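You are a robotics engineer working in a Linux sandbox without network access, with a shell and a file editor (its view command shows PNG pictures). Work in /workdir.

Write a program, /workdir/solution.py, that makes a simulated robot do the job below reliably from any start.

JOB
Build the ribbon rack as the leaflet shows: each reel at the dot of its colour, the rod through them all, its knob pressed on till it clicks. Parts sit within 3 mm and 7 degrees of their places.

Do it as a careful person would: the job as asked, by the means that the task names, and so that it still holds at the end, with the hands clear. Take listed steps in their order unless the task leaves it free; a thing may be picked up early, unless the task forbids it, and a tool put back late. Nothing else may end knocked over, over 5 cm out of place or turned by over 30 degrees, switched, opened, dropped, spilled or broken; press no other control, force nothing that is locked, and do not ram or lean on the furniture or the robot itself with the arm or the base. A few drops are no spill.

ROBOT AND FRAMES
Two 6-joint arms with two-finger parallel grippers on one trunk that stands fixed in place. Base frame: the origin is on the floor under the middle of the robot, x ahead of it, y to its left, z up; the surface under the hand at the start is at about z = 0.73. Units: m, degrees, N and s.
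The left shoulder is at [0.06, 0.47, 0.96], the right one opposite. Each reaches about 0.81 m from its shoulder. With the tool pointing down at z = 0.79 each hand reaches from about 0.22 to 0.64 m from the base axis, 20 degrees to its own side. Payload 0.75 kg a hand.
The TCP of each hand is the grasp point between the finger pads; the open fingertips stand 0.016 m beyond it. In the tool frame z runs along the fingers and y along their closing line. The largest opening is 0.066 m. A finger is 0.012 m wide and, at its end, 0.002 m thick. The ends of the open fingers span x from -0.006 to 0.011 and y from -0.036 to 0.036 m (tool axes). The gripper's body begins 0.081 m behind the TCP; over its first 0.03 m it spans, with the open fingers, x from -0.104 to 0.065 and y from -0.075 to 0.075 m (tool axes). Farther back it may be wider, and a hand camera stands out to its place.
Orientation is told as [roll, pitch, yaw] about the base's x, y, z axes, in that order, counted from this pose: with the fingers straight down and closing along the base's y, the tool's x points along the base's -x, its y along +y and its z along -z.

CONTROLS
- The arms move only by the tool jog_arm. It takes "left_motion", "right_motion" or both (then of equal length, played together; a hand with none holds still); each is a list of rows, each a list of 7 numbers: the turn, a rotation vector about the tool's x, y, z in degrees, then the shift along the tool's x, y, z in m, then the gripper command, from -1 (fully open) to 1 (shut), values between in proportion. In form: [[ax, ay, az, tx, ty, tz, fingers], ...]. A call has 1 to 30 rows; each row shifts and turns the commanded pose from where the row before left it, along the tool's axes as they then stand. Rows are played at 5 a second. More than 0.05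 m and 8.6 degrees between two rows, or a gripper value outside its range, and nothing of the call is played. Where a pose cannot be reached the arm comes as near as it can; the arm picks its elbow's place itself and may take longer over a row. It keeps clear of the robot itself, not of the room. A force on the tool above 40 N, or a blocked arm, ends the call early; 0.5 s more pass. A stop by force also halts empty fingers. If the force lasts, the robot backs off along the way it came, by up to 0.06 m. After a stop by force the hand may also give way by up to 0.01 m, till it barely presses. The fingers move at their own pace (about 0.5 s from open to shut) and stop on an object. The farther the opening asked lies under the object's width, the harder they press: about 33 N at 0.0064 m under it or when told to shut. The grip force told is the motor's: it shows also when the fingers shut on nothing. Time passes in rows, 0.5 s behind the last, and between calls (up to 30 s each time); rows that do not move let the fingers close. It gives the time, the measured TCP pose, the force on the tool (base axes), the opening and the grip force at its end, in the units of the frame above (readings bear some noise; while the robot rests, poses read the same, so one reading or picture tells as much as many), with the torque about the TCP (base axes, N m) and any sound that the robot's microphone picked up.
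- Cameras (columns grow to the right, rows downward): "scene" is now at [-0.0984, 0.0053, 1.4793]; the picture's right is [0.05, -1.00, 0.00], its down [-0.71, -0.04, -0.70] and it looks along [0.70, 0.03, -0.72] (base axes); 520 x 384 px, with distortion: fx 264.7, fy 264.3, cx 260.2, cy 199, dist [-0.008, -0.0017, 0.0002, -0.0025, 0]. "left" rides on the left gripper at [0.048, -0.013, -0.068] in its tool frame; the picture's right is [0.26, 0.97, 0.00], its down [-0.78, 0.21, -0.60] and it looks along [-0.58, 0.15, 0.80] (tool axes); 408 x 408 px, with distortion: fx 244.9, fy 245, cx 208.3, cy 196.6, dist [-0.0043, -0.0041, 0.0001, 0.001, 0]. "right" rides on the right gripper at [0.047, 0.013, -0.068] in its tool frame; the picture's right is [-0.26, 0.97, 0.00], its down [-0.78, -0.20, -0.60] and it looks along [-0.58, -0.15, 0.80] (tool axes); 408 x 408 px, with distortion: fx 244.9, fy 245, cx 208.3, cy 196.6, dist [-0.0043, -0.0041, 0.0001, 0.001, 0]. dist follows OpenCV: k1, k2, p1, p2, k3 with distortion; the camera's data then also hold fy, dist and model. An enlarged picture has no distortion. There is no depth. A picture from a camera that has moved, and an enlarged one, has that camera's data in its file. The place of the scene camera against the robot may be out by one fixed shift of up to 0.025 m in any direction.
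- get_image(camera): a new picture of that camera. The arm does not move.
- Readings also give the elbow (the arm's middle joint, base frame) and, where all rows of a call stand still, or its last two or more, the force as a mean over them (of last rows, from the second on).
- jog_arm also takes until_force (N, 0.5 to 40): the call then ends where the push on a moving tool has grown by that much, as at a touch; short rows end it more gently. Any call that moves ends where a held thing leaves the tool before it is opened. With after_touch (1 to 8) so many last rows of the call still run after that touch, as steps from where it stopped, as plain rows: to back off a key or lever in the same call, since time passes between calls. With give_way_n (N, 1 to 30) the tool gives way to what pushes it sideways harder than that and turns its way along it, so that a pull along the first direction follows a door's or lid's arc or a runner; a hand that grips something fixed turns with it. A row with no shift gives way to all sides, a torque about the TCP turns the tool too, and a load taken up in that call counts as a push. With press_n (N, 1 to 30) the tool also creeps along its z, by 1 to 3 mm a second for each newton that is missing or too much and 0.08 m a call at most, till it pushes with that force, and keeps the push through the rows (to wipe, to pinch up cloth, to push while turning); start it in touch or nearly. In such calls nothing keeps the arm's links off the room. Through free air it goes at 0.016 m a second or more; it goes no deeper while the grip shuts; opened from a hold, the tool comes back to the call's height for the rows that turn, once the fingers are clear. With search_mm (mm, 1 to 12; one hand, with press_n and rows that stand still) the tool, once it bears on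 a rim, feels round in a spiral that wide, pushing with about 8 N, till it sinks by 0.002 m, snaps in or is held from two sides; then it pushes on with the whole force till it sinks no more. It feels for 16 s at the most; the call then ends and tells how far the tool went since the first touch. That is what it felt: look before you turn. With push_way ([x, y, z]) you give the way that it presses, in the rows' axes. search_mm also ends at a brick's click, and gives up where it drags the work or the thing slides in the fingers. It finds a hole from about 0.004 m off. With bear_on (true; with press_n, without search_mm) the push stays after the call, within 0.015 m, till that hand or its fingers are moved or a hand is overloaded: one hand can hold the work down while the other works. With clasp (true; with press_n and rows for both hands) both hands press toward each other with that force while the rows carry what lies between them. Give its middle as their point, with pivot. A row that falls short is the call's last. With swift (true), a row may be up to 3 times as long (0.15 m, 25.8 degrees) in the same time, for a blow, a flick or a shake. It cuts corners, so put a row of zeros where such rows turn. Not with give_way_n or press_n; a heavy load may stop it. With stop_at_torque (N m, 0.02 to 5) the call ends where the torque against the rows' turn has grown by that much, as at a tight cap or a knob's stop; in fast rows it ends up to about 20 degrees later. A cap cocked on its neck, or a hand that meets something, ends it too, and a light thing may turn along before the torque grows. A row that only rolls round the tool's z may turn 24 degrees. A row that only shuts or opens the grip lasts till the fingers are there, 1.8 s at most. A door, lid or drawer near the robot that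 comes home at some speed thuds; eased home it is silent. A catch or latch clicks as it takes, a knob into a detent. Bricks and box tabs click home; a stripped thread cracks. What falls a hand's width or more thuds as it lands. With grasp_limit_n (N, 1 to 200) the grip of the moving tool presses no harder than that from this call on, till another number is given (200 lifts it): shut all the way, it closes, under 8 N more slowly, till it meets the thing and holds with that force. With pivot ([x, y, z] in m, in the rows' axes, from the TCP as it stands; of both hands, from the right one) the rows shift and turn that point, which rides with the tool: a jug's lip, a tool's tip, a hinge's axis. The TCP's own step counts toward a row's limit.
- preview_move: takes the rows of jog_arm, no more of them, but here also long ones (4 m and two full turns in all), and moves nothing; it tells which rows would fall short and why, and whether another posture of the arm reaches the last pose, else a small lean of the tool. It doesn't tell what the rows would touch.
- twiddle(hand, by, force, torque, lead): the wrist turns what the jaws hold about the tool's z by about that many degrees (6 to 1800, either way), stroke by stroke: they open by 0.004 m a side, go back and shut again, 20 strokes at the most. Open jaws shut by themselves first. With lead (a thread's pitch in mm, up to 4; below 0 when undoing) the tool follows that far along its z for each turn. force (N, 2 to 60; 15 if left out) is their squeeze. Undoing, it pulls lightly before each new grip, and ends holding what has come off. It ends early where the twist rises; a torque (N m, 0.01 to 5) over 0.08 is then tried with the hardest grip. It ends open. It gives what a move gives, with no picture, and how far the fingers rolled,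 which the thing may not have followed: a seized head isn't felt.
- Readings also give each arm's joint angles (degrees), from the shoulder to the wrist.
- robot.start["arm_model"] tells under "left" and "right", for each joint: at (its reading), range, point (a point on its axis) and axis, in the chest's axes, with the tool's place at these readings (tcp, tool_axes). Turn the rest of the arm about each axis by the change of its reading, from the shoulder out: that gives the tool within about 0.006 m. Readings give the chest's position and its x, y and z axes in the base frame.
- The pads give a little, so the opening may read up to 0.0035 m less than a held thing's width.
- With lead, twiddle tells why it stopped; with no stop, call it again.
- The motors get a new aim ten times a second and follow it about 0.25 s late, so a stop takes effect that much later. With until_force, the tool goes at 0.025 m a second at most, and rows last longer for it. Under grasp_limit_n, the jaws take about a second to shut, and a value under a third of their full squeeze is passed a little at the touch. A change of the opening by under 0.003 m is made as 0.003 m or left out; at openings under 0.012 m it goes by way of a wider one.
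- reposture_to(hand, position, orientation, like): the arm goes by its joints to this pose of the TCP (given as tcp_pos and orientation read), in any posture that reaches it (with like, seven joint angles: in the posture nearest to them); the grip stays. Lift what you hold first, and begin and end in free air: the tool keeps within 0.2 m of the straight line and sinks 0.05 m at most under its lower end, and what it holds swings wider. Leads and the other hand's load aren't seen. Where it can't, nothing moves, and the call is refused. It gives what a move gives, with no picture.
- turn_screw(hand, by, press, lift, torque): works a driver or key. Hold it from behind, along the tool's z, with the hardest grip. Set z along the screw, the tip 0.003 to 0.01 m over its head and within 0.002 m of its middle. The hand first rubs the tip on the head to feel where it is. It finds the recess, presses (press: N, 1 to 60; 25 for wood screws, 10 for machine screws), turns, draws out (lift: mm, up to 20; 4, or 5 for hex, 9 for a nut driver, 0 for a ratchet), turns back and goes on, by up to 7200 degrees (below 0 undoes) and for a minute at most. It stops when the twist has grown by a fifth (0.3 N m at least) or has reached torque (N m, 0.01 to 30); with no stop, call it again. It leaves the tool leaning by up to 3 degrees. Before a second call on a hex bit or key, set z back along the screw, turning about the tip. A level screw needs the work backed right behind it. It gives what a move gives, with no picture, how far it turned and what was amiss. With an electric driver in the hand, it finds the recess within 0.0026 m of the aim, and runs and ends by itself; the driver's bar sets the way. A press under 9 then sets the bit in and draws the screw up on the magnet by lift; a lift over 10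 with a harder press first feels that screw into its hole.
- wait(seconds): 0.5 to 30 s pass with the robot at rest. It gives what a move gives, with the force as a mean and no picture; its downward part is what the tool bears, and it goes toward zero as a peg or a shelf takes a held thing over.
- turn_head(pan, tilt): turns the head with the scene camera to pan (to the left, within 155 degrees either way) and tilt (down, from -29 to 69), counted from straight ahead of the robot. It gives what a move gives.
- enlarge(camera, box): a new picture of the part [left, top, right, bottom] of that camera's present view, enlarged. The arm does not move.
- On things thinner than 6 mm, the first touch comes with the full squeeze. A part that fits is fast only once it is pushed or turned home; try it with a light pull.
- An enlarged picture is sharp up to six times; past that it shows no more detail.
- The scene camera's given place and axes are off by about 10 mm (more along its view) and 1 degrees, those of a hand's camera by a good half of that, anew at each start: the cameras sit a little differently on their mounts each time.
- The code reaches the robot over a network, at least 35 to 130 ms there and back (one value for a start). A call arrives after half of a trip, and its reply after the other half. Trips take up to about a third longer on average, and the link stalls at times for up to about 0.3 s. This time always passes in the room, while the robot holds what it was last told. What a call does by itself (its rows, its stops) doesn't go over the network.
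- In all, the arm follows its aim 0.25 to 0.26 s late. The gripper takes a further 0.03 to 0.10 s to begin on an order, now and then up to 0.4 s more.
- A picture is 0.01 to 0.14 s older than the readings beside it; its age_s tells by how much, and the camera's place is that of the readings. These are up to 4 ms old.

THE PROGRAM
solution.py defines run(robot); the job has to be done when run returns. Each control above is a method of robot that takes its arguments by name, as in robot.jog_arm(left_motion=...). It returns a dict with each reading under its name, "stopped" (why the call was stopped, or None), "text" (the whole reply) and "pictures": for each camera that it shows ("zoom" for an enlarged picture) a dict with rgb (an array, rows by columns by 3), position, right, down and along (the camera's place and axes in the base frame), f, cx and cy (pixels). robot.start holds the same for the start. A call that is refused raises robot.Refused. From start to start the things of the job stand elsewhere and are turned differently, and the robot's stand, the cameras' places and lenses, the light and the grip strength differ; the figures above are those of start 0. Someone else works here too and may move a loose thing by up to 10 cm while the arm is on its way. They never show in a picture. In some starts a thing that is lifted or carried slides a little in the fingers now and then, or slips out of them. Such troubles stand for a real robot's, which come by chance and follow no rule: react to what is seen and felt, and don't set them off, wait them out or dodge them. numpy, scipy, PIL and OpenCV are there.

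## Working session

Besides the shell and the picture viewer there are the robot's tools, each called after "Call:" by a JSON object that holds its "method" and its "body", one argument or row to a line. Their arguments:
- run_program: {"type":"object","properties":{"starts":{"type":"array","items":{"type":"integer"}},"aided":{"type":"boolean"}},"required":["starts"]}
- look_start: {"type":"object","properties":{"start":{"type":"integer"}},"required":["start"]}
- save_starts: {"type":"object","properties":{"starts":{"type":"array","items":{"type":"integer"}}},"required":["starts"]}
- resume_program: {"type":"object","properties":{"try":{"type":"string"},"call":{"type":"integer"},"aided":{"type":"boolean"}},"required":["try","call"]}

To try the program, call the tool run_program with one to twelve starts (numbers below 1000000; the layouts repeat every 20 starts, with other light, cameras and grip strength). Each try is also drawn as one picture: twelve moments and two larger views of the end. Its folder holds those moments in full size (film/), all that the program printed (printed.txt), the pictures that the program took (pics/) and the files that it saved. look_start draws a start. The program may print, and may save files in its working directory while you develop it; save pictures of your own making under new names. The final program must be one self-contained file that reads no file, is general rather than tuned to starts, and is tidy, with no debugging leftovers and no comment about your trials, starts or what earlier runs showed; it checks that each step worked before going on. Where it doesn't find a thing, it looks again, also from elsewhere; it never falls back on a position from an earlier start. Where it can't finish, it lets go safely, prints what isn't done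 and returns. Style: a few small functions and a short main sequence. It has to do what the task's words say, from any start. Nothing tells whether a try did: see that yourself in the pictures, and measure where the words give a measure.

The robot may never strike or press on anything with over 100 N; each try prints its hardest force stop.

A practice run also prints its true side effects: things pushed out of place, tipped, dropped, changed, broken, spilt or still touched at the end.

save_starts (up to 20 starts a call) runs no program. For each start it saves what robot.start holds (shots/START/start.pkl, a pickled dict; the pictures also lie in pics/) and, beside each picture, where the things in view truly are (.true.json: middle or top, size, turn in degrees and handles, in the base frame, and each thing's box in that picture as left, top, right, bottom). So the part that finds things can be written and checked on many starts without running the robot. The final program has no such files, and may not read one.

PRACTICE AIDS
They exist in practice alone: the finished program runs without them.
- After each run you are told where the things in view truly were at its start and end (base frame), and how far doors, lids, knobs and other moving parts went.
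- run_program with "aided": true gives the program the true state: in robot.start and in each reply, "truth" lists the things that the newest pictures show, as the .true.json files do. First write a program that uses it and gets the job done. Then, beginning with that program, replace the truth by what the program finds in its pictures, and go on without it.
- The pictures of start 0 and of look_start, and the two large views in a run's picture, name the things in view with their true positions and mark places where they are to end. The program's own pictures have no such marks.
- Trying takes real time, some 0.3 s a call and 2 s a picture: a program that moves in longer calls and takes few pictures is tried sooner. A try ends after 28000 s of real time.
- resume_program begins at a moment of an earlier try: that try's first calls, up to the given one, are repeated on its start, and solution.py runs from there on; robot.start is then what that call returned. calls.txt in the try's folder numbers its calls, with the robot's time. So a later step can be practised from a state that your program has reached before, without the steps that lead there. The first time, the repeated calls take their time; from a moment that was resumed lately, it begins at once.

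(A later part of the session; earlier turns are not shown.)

View /workdir/pics/ends_077.png

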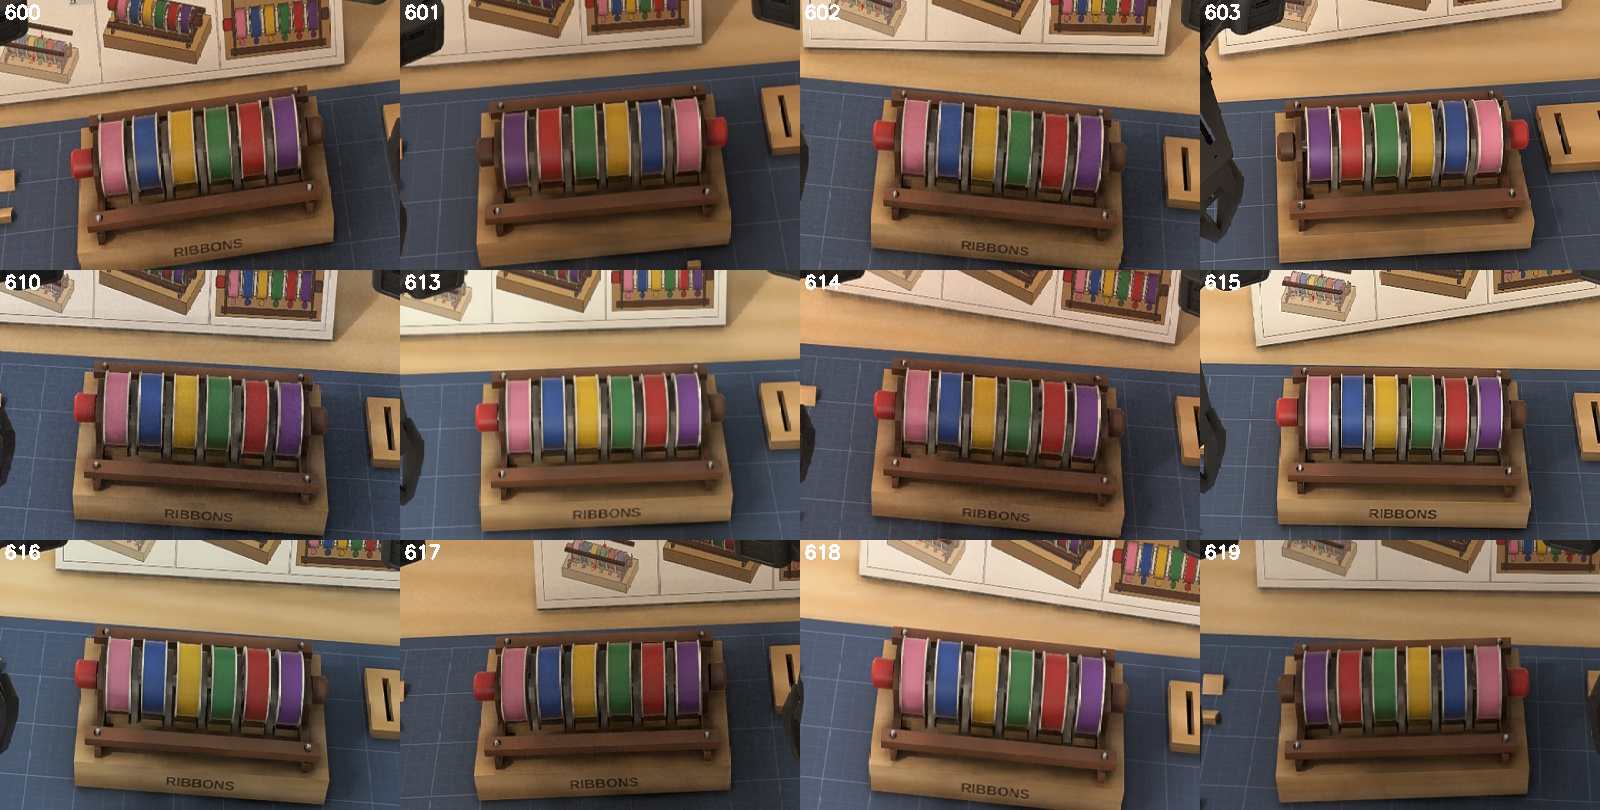

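```bash
cd /workdir; cat src/c_kit.py
```

```text
# ---------------------------------------------------------------- the kit

MAT_HEIGHT, MAT_THICKNESS = 739.0, 9.0
SLOT_PITCH, SLOT_FLOOR, BASE_TOP, AXLE = 34.0, 20.0, 32.0, 60.0
ROD_TIP, ROD_NECK, ROD_BUTT = 122.0, -104.0, -122.0
REEL_STANDS = [(x, y) for x in (-40.5, 84.5) for y in (230.3, 305.3, 380.3)]
COLOURS = [PAINT_NAMES.index(name) for name in ('red', 'pink', 'yellow', 'blue', 'purple', 'green')]


def plate_shape(paint):
    outline = [(-22, 0), (22, 0), (22, 48), (16, 54), (-16, 54), (-22, 48)]
    return [prism(outline, (-3, 3), paint), lathe([(-3.05, 4.9), (3.05, 4.9)], 'hole', at=(0, 0, 40), sides=20)]


def end_shape():
    pins = [lathe([(24, 2.5), (33, 2.5), (36, 1.2)], 'steel', 'z', (x, 0, 0), 12) for x in (-50, 50)]
    return plate_shape('brown') + [box((-58, 58), (-3, 3), (12.6, 24), 'brown')] + pins


def reel_shape():
    flanges = [lathe([(y * 12, 28), (y * 10.4, 28)], 'white') for y in (-1, 1)]
    rings = [lathe([(-12 - out, r), (12 + out, r)], paint)
             for out, r, paint in ((0.04, 21.9, 'dot'), (0.08, 14, 'white'), (0.12, 8, 'hole'))]
    return flanges + [lathe([(-10.4, 26.7), (10.4, 26.7)], 'dot')] + rings


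def rod_shape():
    return [lathe([(ROD_NECK, 3.7), (ROD_TIP - 6, 3.7), (ROD_TIP, 1.4)], 'steel', sides=16),
            lathe([(ROD_BUTT, 8.5), (ROD_BUTT + 3, 11), (ROD_NECK - 2, 11), (ROD_NECK, 9)], 'brown', sides=24)]


def knob_shape():
    return [lathe([(-11, 10), (-10, 11), (8, 11), (11, 8)], 'red', sides=24),
            lathe([(-11.05, 5.3), (0, 5.3)], 'hole', sides=16)]


def rail_shape():
    holes = [lathe([(-4.05, 3.5), (4.05, 3.5)], 'hole', 'z', (0, y, 0), 16) for y in (-102, 102)]
    return [box((-6, 6), (-114, 114), (-4, 4), 'brown')] + holes


def base_shape():
    """The base, with a row of dots on either side; the pictures tell which of the two rows is there."""
    solids = [box((-62, 62), (-125, 125), (2, BASE_TOP), 'wood')]
    solids += [box((-22.3, 22.3), slot_y(k) + np.array([-3.3, 3.3]), (31.9, 32.05), 'slot') for k in range(7)]
    for y in slot_y(np.arange(6) + 0.5):
        solids += [lathe([(31.9, 6.5), (32.05, 6.5)], 'dot', 'z', (x, y, 0), 20) for x in (-34, 34)]
        solids += [prism([(s * 9.5, 32), (s * 24, 32), (s * 24, 39.3), (s * 20.8, 39.3)], (y - 11, y + 11), 'wood')
                   for s in (-1, 1)]
    return solids


def slot_y(k):
    return (k - 3) * SLOT_PITCH


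def mat_body():
    """The mat with its grid; the origin is in the middle of its top."""
    layers = ((-0.8, 0), 'mat'), ((-9, -0.8), 'wood')
    mat = Body('mat', [box((-164.7, 164.7), (-439.7, 439.7), zs, paint, 3) for zs, paint in layers],
               local=pose((400, 0, MAT_HEIGHT)))
    grid = [(x, y, 0, *Y, *Z, *Z) for x in range(-150, 151, 50) for y in range(-424, 425, 3)]
    grid += [(x, y, 0, *X, *Z, *Z) for y in range(-425, 426, 50) for x in range(-149, 150, 3)]
    mat.edges = np.vstack([mat.edges, grid])
    return mat


def holders_shape():
    solids = [box((63.2, 127.2), (-411.8, -179.8), (0, 10), 'wood'),
              box((-101.8, -37.8), (-359.9, -229.9), (0, 10), 'wood')]
    solids += [box((-62, -38), (y - 7, y + 7), (0, 18), 'unknown') for y in (-76, 70)]
    solids += [box((x - 11, x + 11), (y - 6, y + 6), (0, 12), 'unknown') for x in (-97.7, -141.9) for y in (-60, 60)]
    solids += [box((x - 22, x + 22), (y - 12, y + 12), (0, 7), 'unknown') for x, y in REEL_STANDS]
    return solids + [box((-138, -110), (201, 221), (0, 5), 'unknown')]


def leaflet_shape():
    """The leaning board; its print and the room behind it are unknown."""
    return [prism([(0, 6), (10, 0), (158, 257), (148, 263)], (-209, 209), 'white'),
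            prism([(5.5, 16), (148, 264), (180, 0), (20, 0)], (-197, 197), 'unknown')]


FINGERS_DOWN = np.diag([-1.0, 1.0, -1.0, 1.0])
Grip = namedtuple('Grip', 'pose across opening cost')


def post(at, heading, tilt):
    """A hand's pose with the fingers tilted from straight down toward the heading."""
    return pose(at) @ turned(Z, heading) @ turned(Y, -tilt) @ FINGERS_DOWN


def grip(point, depth, heading, tilt, widths, cost, roll=np.eye(4)):
    """The fingertips `depth` beyond a point of a part; at heading 0 they close along the part's y."""
    return Grip(pose(point) @ roll @ post((0, 0, 0), heading, tilt) @ pose((-2.8, 0, depth - 16)), *widths, cost)


# For each kind of part: the grips to fit it with, and further ones to pick it up however it has fallen.
PLATE_GRIPS = [grip((0, 0, 30), 0, 0, t, (6, 20), ((t - 35) / 25) ** 2) for t in (0, 10, 20, 28, 35, 42, 50, 57)]
PLATE_SPARE = [grip((0, 0, 32), 0, 0, t, (6, 20), 1) for t in (-70, -45, -20, 70)]
PLATE_SPARE += [grip((0, 0, 27), 0, 0, t, (6, 20), 2) for t in (-135, -100, 100, 135, 180)]
PLATE_SPARE += [grip((0, 0, z), 1.6 - 4.4 * abs(np.cos(np.radians(t))), 90, s * t, (44, 56), 1) for s in (-1, 1)
                for z, t in [*product((41, 33), (38, 45, 52, 60, 68, 78, 90)), *product((42,), (102, 114, 125, 135))]]
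PLATE_SPARE += [grip((0, 0, 27), 1.6 - 4.4 * abs(np.sin(np.radians(t))), 0, t, (54, 66), 2, turned(X, s * 90))
                for s in (-1, 1) for t in (-35, 0, 35)]
CROSSBAR_GRIPS = [grip((x, 0, 18.3), 1.6 - 5.2 * abs(np.sin(np.radians(t))), 0, t, (11, 22), 2, turned(X, s * 90))
                  for x in (-35, 35) for s in (-1, 1) for t in (-40, -20, 0, 20, 40)]
REEL_GRIPS = [grip((0, 0, 0), 8, 90, t, (54, 66), ((t - 10) / 40) ** 2) for t in range(-40, 41, 8)]
REEL_SPARE = [grip((0, 0, 0), 4, 90, s * t, (54, 66), 1) for s in (-1, 1) for t in (48, 56, 64, 72, 80, 90)]
REEL_SPARE += [grip((0, 0, 20), 6, 0, 0, (24, 36), 1)]
ROD_GRIPS = [grip((0, -115, 0), 7, 90, t, (22, 32), ((t - 25) / 20) ** 2) for t in (5, 12, 18, 25, 32, 40)]
ROD_SPARE = [grip((0, y, 0), depth, 90, t, (7, 18), 2 - depth / 4)
             for y in (-85, -30, 30) for t in (-25, 0, 25) for depth in (2.5, 5)]
BACKING_GRIPS = [grip((0, -116, 0), 5, 90, t, (22, 32), ((t - 60) / 20) ** 2) for t in (30, 40, 50, 60)]
KNOB_GRIPS = [grip((0, 1, 0), 3, -90, t, (22, 32), ((t - 45) / 20) ** 2) for t in (15, 25, 35, 40, 45, 55, 65)]
HEAD_PUSH, KNOB_PUSH = (grip((0, y, -16.6), 0, -90 * np.sign(y), 20, (0, 0), 0) for y in (ROD_BUTT - 4.7, 15.7))
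KNOB_SPARE = [grip((0, 0, 0), 3, -90, t, (22, 32), 1) for t in (-90, -70, -55, -45, -30, -15, 0, 78, 90)]
RAIL_GRIPS = [grip((0, y, 0), 3 - t / 20, 90, t, (12, 18), (y / 90) ** 2 + (t / 40) ** 2 + lean / 5, turned(Y, lean))
              for y in (0, -40, -78, -105) for t in (0, 15, 25, 35, 42) for lean in (0, 8)]
RAIL_SPARE = [grip((0, y, 0), 3, 90, t, (8, 18), 1, turned(Y, 90)) for y in (0, -40, -78) for t in (-20, 0, 20)]
RAIL_SPARE += [grip((0, -105, 0), 0, 90, t, (across, 20), 3, turned(Y, roll + lean)) for t in (35, 52)
               for across, roll in ((12, 0), (8, 90)) for lean in (-12, 0, 12)]


class Place(Body):
    """Where a part may be set, on the mat or on the base, and what that adds to the cost of its way."""

    def __init__(self, parent, local, cost=0):
        super().__init__('place', (), parent, local)
        self.cost = cost


class Part(Body):
    """A piece of the kit, with the ways to hold it and the turns that leave it looking the same."""

    def __init__(self, name, solids, mat, at, grips=(), spare=(), spins=1, reversible=True):
        super().__init__(name, solids, mat, pose(at))
        self.grips, self.spare, self.last_place = grips, spare, None
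        self.corners = np.vstack([solid.corners for solid in solids])
        self.middle, self.size = (self.corners.min(0) + self.corners.max(0)) / 2, np.ptp(self.corners, axis=0).max()
        self.turns = np.array([turned(Y, 360 * k / spins) @ turned(Z, 180 * n)
                               for k in range(spins) for n in range(1 + reversible)])

    def miss(self, place):
        """How far the part is from a place, as shift and turn, taken in the nearest of its like poses."""
        misses = self.within(place) @ self.turns
        return twist(misses[np.trace(misses, axis1=1, axis2=2).argmax()])

    def sits(self, place, shift=4.0, turn=7.0):
        miss = np.abs(self.miss(place))
        return miss[:3].max() < shift and miss[3:].max() < turn

    def skin(self):
        """Points spread over the part's surface, each with its normal and its paint."""
        alone, rows = [Body(self.name, self.solids)], []
        for turn in (Rotation.create_group('I') * Rotation.from_rotvec((0.3, 0.2, 0))).as_rotvec(degrees=True):
            frame = pose(self.middle, turn) @ pose(-3000 * Z)
            rays = unit(np.c_[RANDOM.uniform(-0.6, 0.6, (3000, 2)) * self.size, np.full(3000, 3000)])
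            depth, paint, normal, _ = cast(alone, frame, rays)
            hit = paint > DOT
            rows.append(np.c_[carry(frame, rays[hit] * depth[hit, None]), normal[hit] @ frame[:3, :3].T, paint[hit]])
        return RANDOM.permutation(np.vstack(rows))[:4000].astype(np.float32)


class Kit:
    """Every thing of the job, first where the mat's holders would have it."""

    def __init__(self):
        self.mat = mat = mat_body()
        self.table = Body('table', [box((-185, 400), (-500, 460), (-40, -9), 'wood', 500),
                                    box((-185, 600), (-900, 900), (-90, -9.5), 'unknown', 500)], mat)
        self.leaflet = Body('leaflet', leaflet_shape(), mat, pose((200, 0, -9)))
        self.holders = Body('holders', holders_shape(), mat)
        self.base = Part('base', base_shape(), mat, (70, 0, 0), reversible=False)
        self.ends = [Part('end', end_shape(), mat, (-69.8, y, 0), PLATE_GRIPS, PLATE_SPARE + CROSSBAR_GRIPS)
                     for y in (-249.9, -339.9)]
        self.dividers = [Part('divider', plate_shape('white'), mat, (95.2, y, 0), PLATE_GRIPS, PLATE_SPARE)
                         for y in -199.8 - 48 * np.arange(5)]
        self.reels = [Part('reel', reel_shape(), mat, (x, y, 28), REEL_GRIPS, REEL_SPARE, 48) for x, y in REEL_STANDS]
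        self.rod = Part('rod', rod_shape(), mat, (-50.4, -0.5, 16), ROD_GRIPS, ROD_SPARE, 36, False)
        self.knob = Part('knob', knob_shape(), mat, (-124, 211.4, 11), KNOB_GRIPS, KNOB_SPARE, 36, False)
        self.knob.clicked = False
        self.rails = [Part('rail', rail_shape(), mat, (x, 0, 11), RAIL_GRIPS, RAIL_SPARE, 2) for x in (-97.7, -141.9)]
        self.parts = self.ends + self.dividers + self.reels + [self.rod, self.knob] + self.rails
        self.things = [mat, self.holders, self.base] + self.parts

    def on_base(self, x, y, z, turn=0):
        return Place(self.base, turned(Z, turn) @ pose((x, y, z)))


def finger_shape(side):
    """One finger, with its tip's inner face at y = 0."""
    corners = [(x, y, 16) for x in (-2.1, 7.8) for y in (-0.1, 1.7)]
    corners += [(19, 5.8, -45.6), (19.9, 29.5, -46.1), (-23.3, 5.8, -42.6), (-23.3, 29.5, -42.6)]
    return [Solid(np.array(corners) * (1, side, 1), 'black', 1.0),
            lathe([(side * 7, 13), (side * 34, 13)], 'unknown', at=(17, 0, -49), sides=10),
            box((-25, 22), (side * 7, side * 40), (-81, -42), 'unknown')]


def finger_pair(opening, hand=None):
    return [Body('finger', finger_shape(side), hand, pose(side * opening / 2 * Y)) for side in (-1, 1)]


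def palm_shape():
    """The gripper's body, its bracket, the camera and the wrist, in the tool's frame."""
    return [box((-30, 35), (-75, 75), (-150, -81), 'unknown'), box((-106, -30), (-26, 26), (-150, -81), 'unknown'),
            box((35, 66), (-30, 30), (-105, -60), 'unknown'), box((-35, 35), (-35, 35), (-235, -150), 'unknown')]
```

```bash
cd /workdir && cat src/h_moves.py
```

```text
# ---------------------------------------------------------------- moving the hands

def travel(bench, arm, T):
    """Moves the hand to T, or as near as it reaches."""
    T = arm.within_reach(T)
    for _ in range(3):
        if max(apart(arm.hand.local, T)) > 14:
            arm.follow(clear_path(bench, arm, T))
    if max(apart(arm.hand.local, T)) > 25:
        raise Stuck(f'the {arm.name} hand is held up')


def travel_both(bench, targets):
    """Moves each hand to its target; the one that withdraws farther to its own side goes first."""
    for arm in sorted(targets, key=lambda arm: (arm.hand.local - targets[arm])[1, 3] * arm.side):
        travel(bench, arm, targets[arm])


def beside(bench, arm, y):
    """A post for the idle hand on its own side, with its camera on the place y along the base."""
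    return bench.kit.base.world @ post((-10, y + arm.side * 215, 135), -arm.side * 90, 20)


def lift(arm, height):
    arm.glide(raised(arm.hand.local, 16), 4)
    arm.glide(arm.within_reach(raised(arm.hand.local, height - 16)), 10)


def rise(bench):
    """Takes both hands straight up till they are above everything on the mat."""
    for arm in bench.arms:
        arm.width = 0 if arm.held else max(arm.width, 20)
        if arm.hand.local[2, 3] < MAT_HEIGHT + 110:
            lift(arm, MAT_HEIGHT + 130 - arm.hand.local[2, 3])
        arm.width = 0 if arm.held else FULL_OPENING


def step_aside(bench, x=-40, y=300):
    mat = bench.kit.mat.world
    travel_both(bench, {arm: mat @ post((x, arm.side * y, 170), -arm.side * 40, 20) for arm in bench.arms})


def hand_on(part, way, short=0):
    """The hand's pose at its grip on the part, or this far short of it."""
    return backed(part.world @ way.turn @ way.grip.pose, short)


def approach(bench, part, way):
    """Brings the hand over the part, while the other hand, if empty, goes to watch the place it is meant for."""
    arm, idle, base = way.arm, way.arm.mate, bench.kit.base
    width = min(way.grip.opening + 20, FULL_OPENING)
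    arm.width, targets = min(arm.width, width), {arm: raised(hand_on(part, way, 35), 30)}
    if not idle.held:
        ys = [(inverse(base.world) @ T)[1, 3] for T in (targets[arm], way.place.world)]
        targets[idle] = beside(bench, idle, max(ys, key=lambda y: y * idle.side))
    travel_both(bench, targets)
    if not idle.held:
        idle.set_fingers(FULL_OPENING)
        bench.check(idle, {base: SLIDING})
    arm.set_fingers(width)
    bench.check(arm, {part: RESTING, base: SLIDING})


def straddle(bench, part, way):
    """Leads the open fingers down on both sides of the part; draws back and returns False if they don't get there."""
    arm, others = way.arm, bench.surroundings()
    widths = min(way.grip.opening + 10, FULL_OPENING), way.grip.opening
    arm.width = max(widths, key=lambda width: round(hand_bulks(width)[0].gap(hand_on(part, way), others, 4)))
    with suppress(Stuck):
        for _ in range(3):
            arm.glide(hand_on(part, way, 28), 10)
            bench.check(arm, {part: RESTING, bench.kit.base: SLIDING})
            arm.settle(hand_on(part, way, 26), 1.5)
            arm.glide(hand_on(part, way, 12), 6)
            arm.settle(hand_on(part, way, 11), 2.2, 2)
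            arm.glide(hand_on(part, way), 6)
            if arm.settle(hand_on(part, way), 1.2, 3) < 3.5:
                return True
    arm.setbacks.append(hand_on(part, way))
    arm.glide(backed(arm.hand.local, 32), 6)
    return False


def grasp(bench, part, way):
    """Closes the hand on the part; raises Missing unless something of its width is between the fingers."""
    approach(bench, part, way)
    if not straddle(bench, part, way):
        raise Missing(part)
    way.arm.set_fingers(0)
    way.arm.way = way
    if abs(way.arm.opening - way.grip.across) > 3.5:
        let_go(way.arm)
        raise Missing(part)


def take(bench, part, way):
    grasp(bench, part, way)
    bench.look(way.arm, {part: RESTING, bench.kit.base: SLIDING})
    way.arm.held, way.arm.grasp.local = part, np.eye(4)
    part.last_place = Place(part.parent, part.local)
    part.ride_on(way.arm.grasp)


def let_go(arm):
    arm.held = None
    arm.set_fingers(arm.way.grip.opening)
    arm.glide(backed(arm.hand.local, 32), 6)


@contextmanager
def holding(bench, thing, way):
    """Holds a thing that stays on what it rests on."""
    grasp(bench, thing, way)
    try:
        yield
    finally:
        let_go(way.arm)


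# ---------------------------------------------------------------- fitting the parts

class Delivery:
    """A held part on its way to a place, which it enters from a vantage along that vantage's longest axis."""

    def __init__(self, bench, arm, place):
        self.bench, self.arm, self.place, self.part, self.base = bench, arm, place, arm.held, bench.kit.base
        self.lower, self.vantage = LOWERING[self.part.name if place.parent is self.base else 'mat']
        self.axis = np.abs(self.vantage) == np.abs(self.vantage).max()
        self.axes = place.local[:3, :3] if place.parent is self.base else np.eye(3)
        poses = place.world @ self.part.turns @ arm.hand.within(self.part)
        cost, k = stance(arm, poses, arm.way.grip.opening, bench.surroundings(self.part))
        if cost == np.inf:
            k = np.argmin([sum(apart(T, arm.way.landing)) for T in poses])
        self.part.local = self.part.local @ inverse(self.part.turns[k])

    def hand(self, at=(0, 0, 0), offset=np.eye(4)):
        """The hand's pose that holds the part this far from its place."""
        part = self.place.parent.world @ pose(self.axes @ at) @ self.place.local @ offset
        return part @ self.arm.hand.within(self.part)

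    def miss(self, point=(0, 0, 0)):
        """How far a point of the part is from its place."""
        return carry(self.part.within(self.place.parent) - self.place.local, point) @ self.axes

    def look(self, point=(0, 0, 20), *overhead):
        """Looks with the hand, with the other hand at a point of the part, and with the head at any further ones."""
        sights = [(self.arm.mate.camera, point)] + [(self.bench.head, at) for at in overhead]
        closely = [(camera, carry(self.part.world, at), 140) for camera, at in sights]
        return self.bench.check(self.arm, {self.arm.grasp: IN_HAND, self.base: SLIDING}, closely)

    def set_down(self, depth):
        """Lowers the part onto its seat, and a little more if the joints have stuck short of it."""
        self.arm.glide(self.hand((0, 0, -depth)), 3)
        if self.miss()[2] > 1:
            self.arm.glide(self.hand((0, 0, -depth - 1)), 3)

    def seated(self, within):
        self.look()
        return self.part.sits(self.place, within, 6)

    def force(self, *along_place):
        return self.place.world[:3, :3] @ along_place

    def back_off(self):
        self.arm.glide(self.hand(self.axis * self.vantage), 5)

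    def attempt(self):
        """Tries once to bring the part into its place; draws it back if that fails."""
        travel(self.bench, self.arm, self.hand(self.vantage))
        done = False
        try:
            self.look(*[(0, 0, 20)] * 2)
            done = self.lower(self)
        finally:
            if not done:
                self.back_off()
        return done


def lower_on_mat(job):
    job.arm.glide(job.hand((0, 0, 14)), 8)
    job.look()
    job.arm.settle(job.hand((0, 0, 7)), 1.0, 3)
    job.set_down(2)
    job.look()
    return job.part.sits(job.place, 5, 5)


def lower_plate(job):
    """Dips one lower corner into the slot, draws it to the slot's corner and stands the plate up."""
    arm, s = job.arm, job.arm.side

    def at(x, y, z, lean, tip):
        corner = turned(X, -s * lean) @ turned(Y, -tip) @ pose((22, -3 * s, 0))
        return job.hand((x - 22.3, s * (3.3 - y), BASE_TOP - SLOT_FLOOR + z), corner)

    arm.glide(at(3, 1.5, 10, 7, 7), 8)
    job.look()
    arm.settle(at(3, 1.5, 2.5, 7, 7))
    stations = [((3, 1.5, -1, 7, 7), (0, 0, -2.2), 3), ((2, -0.5, -2.5, 7, 7), (0, 2.2, -2.2), 4),
                ((0, 0, -5, 3, 6), (-3, 1.5, -3), 4), ((0, 0, -6, 0, 0), (-3, 1.5, -4.5), 5),
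                ((0.3, 0.3, -12, 0, 0), (0, 0, -6), 5), ((0.3, 0.3, -12, 0, 0), (0, 0, -3), 2)]
    arm.press([(at(*p), job.force(f[0], s * f[1], f[2]), n) for p, f, n in stations], job.part.world[:3, 3])
    return job.seated(2.2)


def lower_reel(job):
    """Feeds the reel down between two plates into its cradle, where it centres itself."""
    arm = job.arm
    arm.glide(job.hand((0, 0, 50)), 8)
    job.look((0, 0, 0))
    for _ in range(3):
        arm.settle(job.hand((0, 0, 45)), 0.7)
        arm.glide(job.hand((0, 0, 34)), 4)
        if job.miss()[2] > 38 and abs(job.miss()[1]) < 1.5:
            arm.glide(job.hand((0, 0, 34)), 4)
        if job.miss()[2] < 38:
            arm.glide(job.hand((0, 0, 12)), 5)
            job.look((0, 0, 0))
            job.set_down(0.5)
            break
    return job.seated(3.5)


def lower_rail(job):
    """Lowers the rail onto its pins, and rubs it about on their tips if they miss the holes."""
    arm, (near, far) = job.arm, np.outer((102, -102), job.arm.side * Y)
    arm.glide(job.hand((0, 0, 22)), 8)
    job.look(far, near, far)
    arm.settle(job.hand((0, 0, 15)), 0.7)
    job.look(far, near, far)
    arm.settle(job.hand((0, 0, 14)), 0.7, 3)
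    arm.glide(job.hand((0, 0, 5)), 3)
    for stroke in ((0, 4), (0, -4)), ((2.5, -3), (2.5, 3)), ((-2.5, 3), (-2.5, -3)):
        if job.miss()[2] > 7.5:
            stations = [job.hand((x, y, 7)) for x, y in stroke] + [job.hand((0, 0, 5))]
            arm.press([(T, job.force(0, 0, -1), 3) for T in stations], job.part.world[:3, 3])
    if job.miss()[2] < 8.5:
        job.set_down(1)
    job.look(far, near, far)
    return (np.abs([job.miss(near), job.miss(far)]) < (4.5, 4.5, 8)).all()


def line_up_rod(job, y):
    """Steps the rod about, short of the rack, till the pictures show its tip in line with the holes."""
    def in_line():
        return np.linalg.norm((job.miss(ROD_TIP * Y) - (0, y, 1)) / (1, 2.5, 1)) < 1.3

    job.arm.glide(job.hand((0, y - 6, 1)), 5)
    for _ in range(8):
        job.look(90 * Y, 90 * Y)
        if in_line():
            return True
        for _ in range(6):
            if not in_line():
                job.arm.glide(job.hand((0, y, 1)), 6)
    return False


def thread_rod(job):
    """Leads the tip through one plate after the other in short steps, and gives up as soon as it is held back."""
    bench, watcher, s, touch = job.bench, job.arm.mate, job.arm.side, slot_y(0) - 2 - ROD_TIP
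    travel(bench, watcher, job.base.world @ post((15, 10 * s, 170), 90 * s, 5))
    bench.look(watcher)
    if not line_up_rod(job, touch - 4):
        return False
    for k, y in enumerate(np.linspace(touch + 9, 1, 19)):
        if k == 4:
            travel(bench, watcher, beside(bench, watcher, 30 * s))
            bench.look(watcher)
        job.arm.glide(job.hand((0, y, 1)), 3)
        if k % 3 == 0:
            job.look(*[(90 - 8 * k) * Y] * 2)
        if job.miss()[1] < y - (4.5 if k else 3):
            return False
    return True


def squeeze(arm, force, point):
    """Pushes briefly with this force, against the other hand; returns whether something was heard to snap home."""
    rests = {a: a.aim for a in (arm, arm.mate)}
    bends = {arm: arm.bend(force, point), arm.mate: arm.mate.bend(-force, point)}
    replies = [jog({a: rests[a] + np.outer((0.25, 0.5, 0.75, 1, 1), bends[a]) for a in rests}, swift=True),
               jog({a: np.linspace(a.aim, rests[a], 6)[1:] for a in rests})]
    return any(sound in str(reply.get('heard')) for reply in replies for sound in ('snap', 'click'))


def slip_on_knob(job):
    """Slips the knob over the rod's tip as far as it goes lightly, while the other hand holds the rod's head."""
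    arm, backer, knob, rod, mouth = job.arm, job.arm.mate, job.part, job.bench.kit.rod, (0, -10, 0)

    def along(body):
        return body.within(rod)[1, 3]

    with holding(job.bench, rod, on_the_spot(job.bench, rod, BACKING_GRIPS)):
        pinched = along(backer.hand)
        backer.press([(backer.hand.local, job.force(0, 4, 0), 5)], backer.hand.local[:3, 3])
        backer.glide(backer.hand.local)
        home = along(backer.hand)
        if home > pinched + 5.5:
            return False
        arm.glide(job.hand((0, 24, 0)), 8)
        job.look(mouth, mouth)
        arm.settle(job.hand((0, 19, 0.7)), 1.0, 12)
        arm.glide(job.hand((-2 * arm.side, 1, 1.5)), 2)
        job.look(mouth, mouth)
        if along(knob) + home - along(backer.hand) > ROD_TIP + 4:
            arm.glide(job.hand((0, 24, 0)), 4)
            return False
        knob.clicked = squeeze(arm, job.force(0, -14, 0), knob.world[:3, 3])
    return True


def press_home(bench):
    """Presses the rod's head and the knob together with the flanks of the shut fingers, ever harder till it clicks."""
    base, rod, knob = bench.kit.base, bench.kit.rod, bench.kit.knob
    ways = {rod: on_the_spot(bench, rod, [HEAD_PUSH]), knob: on_the_spot(bench, knob, [KNOB_PUSH])}

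    def off(part, gap):
        return pose(rod.world[:3, 1] * (gap if part is knob else -gap)) @ hand_on(part, ways[part])

    travel_both(bench, {way.arm: off(part, 25) for part, way in ways.items()})
    for push in 20, 27, 33, 38, 43, 48:
        for part, way in ways.items():
            bench.check(way.arm, {base: SLIDING, knob: RESTING}, [(bench.head, knob.world[:3, 3], 140)])
            way.arm.set_fingers(0)
            way.arm.settle(off(part, 5))
            way.arm.glide(off(part, -1), 2)
        knob.clicked = squeeze(ways[knob].arm, -push * rod.world[:3, 1], knob.world[:3, 3])
        for part, way in ways.items():
            way.arm.glide(off(part, 25), 6)
            way.arm.set_fingers(40)
        if knob.clicked:
            return
    raise Stuck('the knob would not click')


LOWERING = {'end': (lower_plate, (0, 0, 70)), 'divider': (lower_plate, (0, 0, 70)), 'reel': (lower_reel, (0, 0, 68)),
            'rail': (lower_rail, (0, 0, 55)), 'rod': (thread_rod, (0, -262, 15)), 'knob': (slip_on_knob, (0, 40, 20)),
            'mat': (lower_on_mat, (0, 0, 45))}


def put(bench, arm, place):
    """Carries the held part to the place, lets go of it once it sits there and sees that it stays."""
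    job = Delivery(bench, arm, place)
    if np.abs(job.miss()[~job.axis]).max() < 4 and job.part.sits(place, np.inf, 10):
        job.back_off()
    else:
        lift(arm, 45)
    if not any(job.attempt() for _ in range(4)):
        raise Stuck(f'the {job.part.name} would not go into its place')
    job.part.ride_on(place.parent)
    let_go(arm)
    bench.check(arm, {job.part: RESTING, job.base: SLIDING}, [(arm.mate.camera, job.part.world[:3, 3], 140)])


def set_aside(bench, arm):
    """Puts the held part down on the free place of the mat that the hand reaches best, or else where it was."""
    part, others = arm.held, bench.surroundings(arm.held)
    places = clearings(bench, part)
    costs = [stance(arm, place.world @ part.turns @ arm.hand.within(part), arm.way.grip.opening, others)[0]
             + place.cost + apart(place.world, part.world)[0] / 200 for place in places]
    place = places[np.argmin(costs)] if min(costs, default=np.inf) < np.inf else part.last_place
    y = place.within(bench.kit.base)[1, 3]
    travel(bench, arm.mate, beside(bench, arm.mate, max(0, y, key=lambda y: y * arm.mate.side)))
    put(bench, arm, place)


def leave(bench, arm):
    """Lowers the held part straight onto whatever is under it and lets go."""
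    load, others, T = Bulk(arm.bodies + [arm.held], arm.hand.local), bench.surroundings(arm.held), arm.hand.local
    while load.gap(T, others) > 1 and T[2, 3] > MAT_HEIGHT:
        T = raised(T, -2)
    arm.glide(T, 4)
    let_go(arm)


def draw_base(bench):
    """Draws the base by one of its wedges to where both hands reach all of it well."""
    base = bench.kit.base
    for leeway in (1.3, 1, 1, 1):
        x, y, _, _, _, yaw = twist(base.local)
        if (np.abs([x - 56, y, yaw]) < leeway * np.array([14, 25, 6])).all():
            return
        goal = Place(bench.kit.mat, pose((54, np.clip(y, -12, 12), 0)))
        dx, dy, _, _, _, turn = twist(goal.within(base))
        drag = 6 * unit(np.array([dx, dy, np.radians(turn) * 75])) * (1, 1, 75)
        grips = [grip((-19, y, 36.5), 0, 0, t, (22, 32), abs(drag[2] + 19 * drag[1] + y * drag[0]) / 60)
                 for y in slot_y(np.arange(6) + 0.5) for t in (20, 30, 40, 48)]
        way = first_leg(bench, base, goal, (), grips)
        if way.cost == np.inf:
            return
        with holding(bench, base, way):
            force = base.world[:3, :3] @ np.r_[drag[:2], 0]
            start, end = way.arm.hand.local, goal.world @ way.arm.hand.within(base)
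            way.arm.press([(start, force, 3), (end, force, 18), (end, 0 * force, 3)], start[:3, 3])
            base.local = goal.local
        locate_base(bench)


# ---------------------------------------------------------------- finding what has gone astray

def locate_base(bench):
    for x, y in ((-40, 300), (-100, 380), (30, 400)):
        step_aside(bench, x, y)
        if bench.find_base():
            return
    raise Stuck('the base was not found')


def locate_part(bench, part):
    """Looks for a part with all three cameras, from one side after the other, till they agree on its pose."""
    part.ride_on(bench.kit.mat)
    skin, sightings, poses = part.skin(), [], part.world[None]
    point = np.r_[carry(part.world, part.middle)[:2], MAT_HEIGHT + 20]
    rounds = (0, (170, 170), 0.6), (20, (70, 230), 0.55), (-20, (230, 70), 0.5), (0, (170, 170), 0.3)
    cameras = bench.head, bench.left.camera, bench.right.camera
    for swing, distances, enough in rounds:
        spot = np.clip(point, (270, -400, 0), (560, 400, MAT_HEIGHT + 60))
        headings = [np.degrees(np.arctan2(spot[1] - 470 * arm.side, spot[0] - 60)) + swing for arm in bench.arms]
        travel_both(bench, {arm: pose(spot, heading * Z) @ post((-distance, 0, 140), 0, 10)
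                            for arm, heading, distance in zip(bench.arms, headings, distances)})
        bench.look(bench.right)
        for width in (1000, part.size + 90):
            bench.look(bench.left, {}, [(camera, point, width) for camera in cameras])
            sightings = sightings[-9:] + [Sighting(view, bench.bodies) for view in bench.views[1:]]
            poses = likely_poses(part, skin, sightings, poses)
            point = carry(poses[0], part.middle)
        if best_fit(bench, part, skin, sightings, poses) > enough:
            if (np.abs(carry(part.within(bench.kit.base), part.middle)[:2]) < (62, 125)).all():
                part.ride_on(bench.kit.base)
            return
    raise Stuck(f'the {part.name} was not found')


def recover(bench):
    """Finds all that is lost. A part that is still held is put down and then sought anew."""
    if bench.lost:
        rise(bench)
    if bench.kit.base in bench.lost:
        bench.lost.remove(bench.kit.base)
        locate_base(bench)
    for part in list(bench.lost):
        locate_part(bench, part)
        bench.lost.remove(part)
    for arm in bench.arms:
        if part := arm.held:
            set_aside(bench, arm)
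            raise Missing(part)
```

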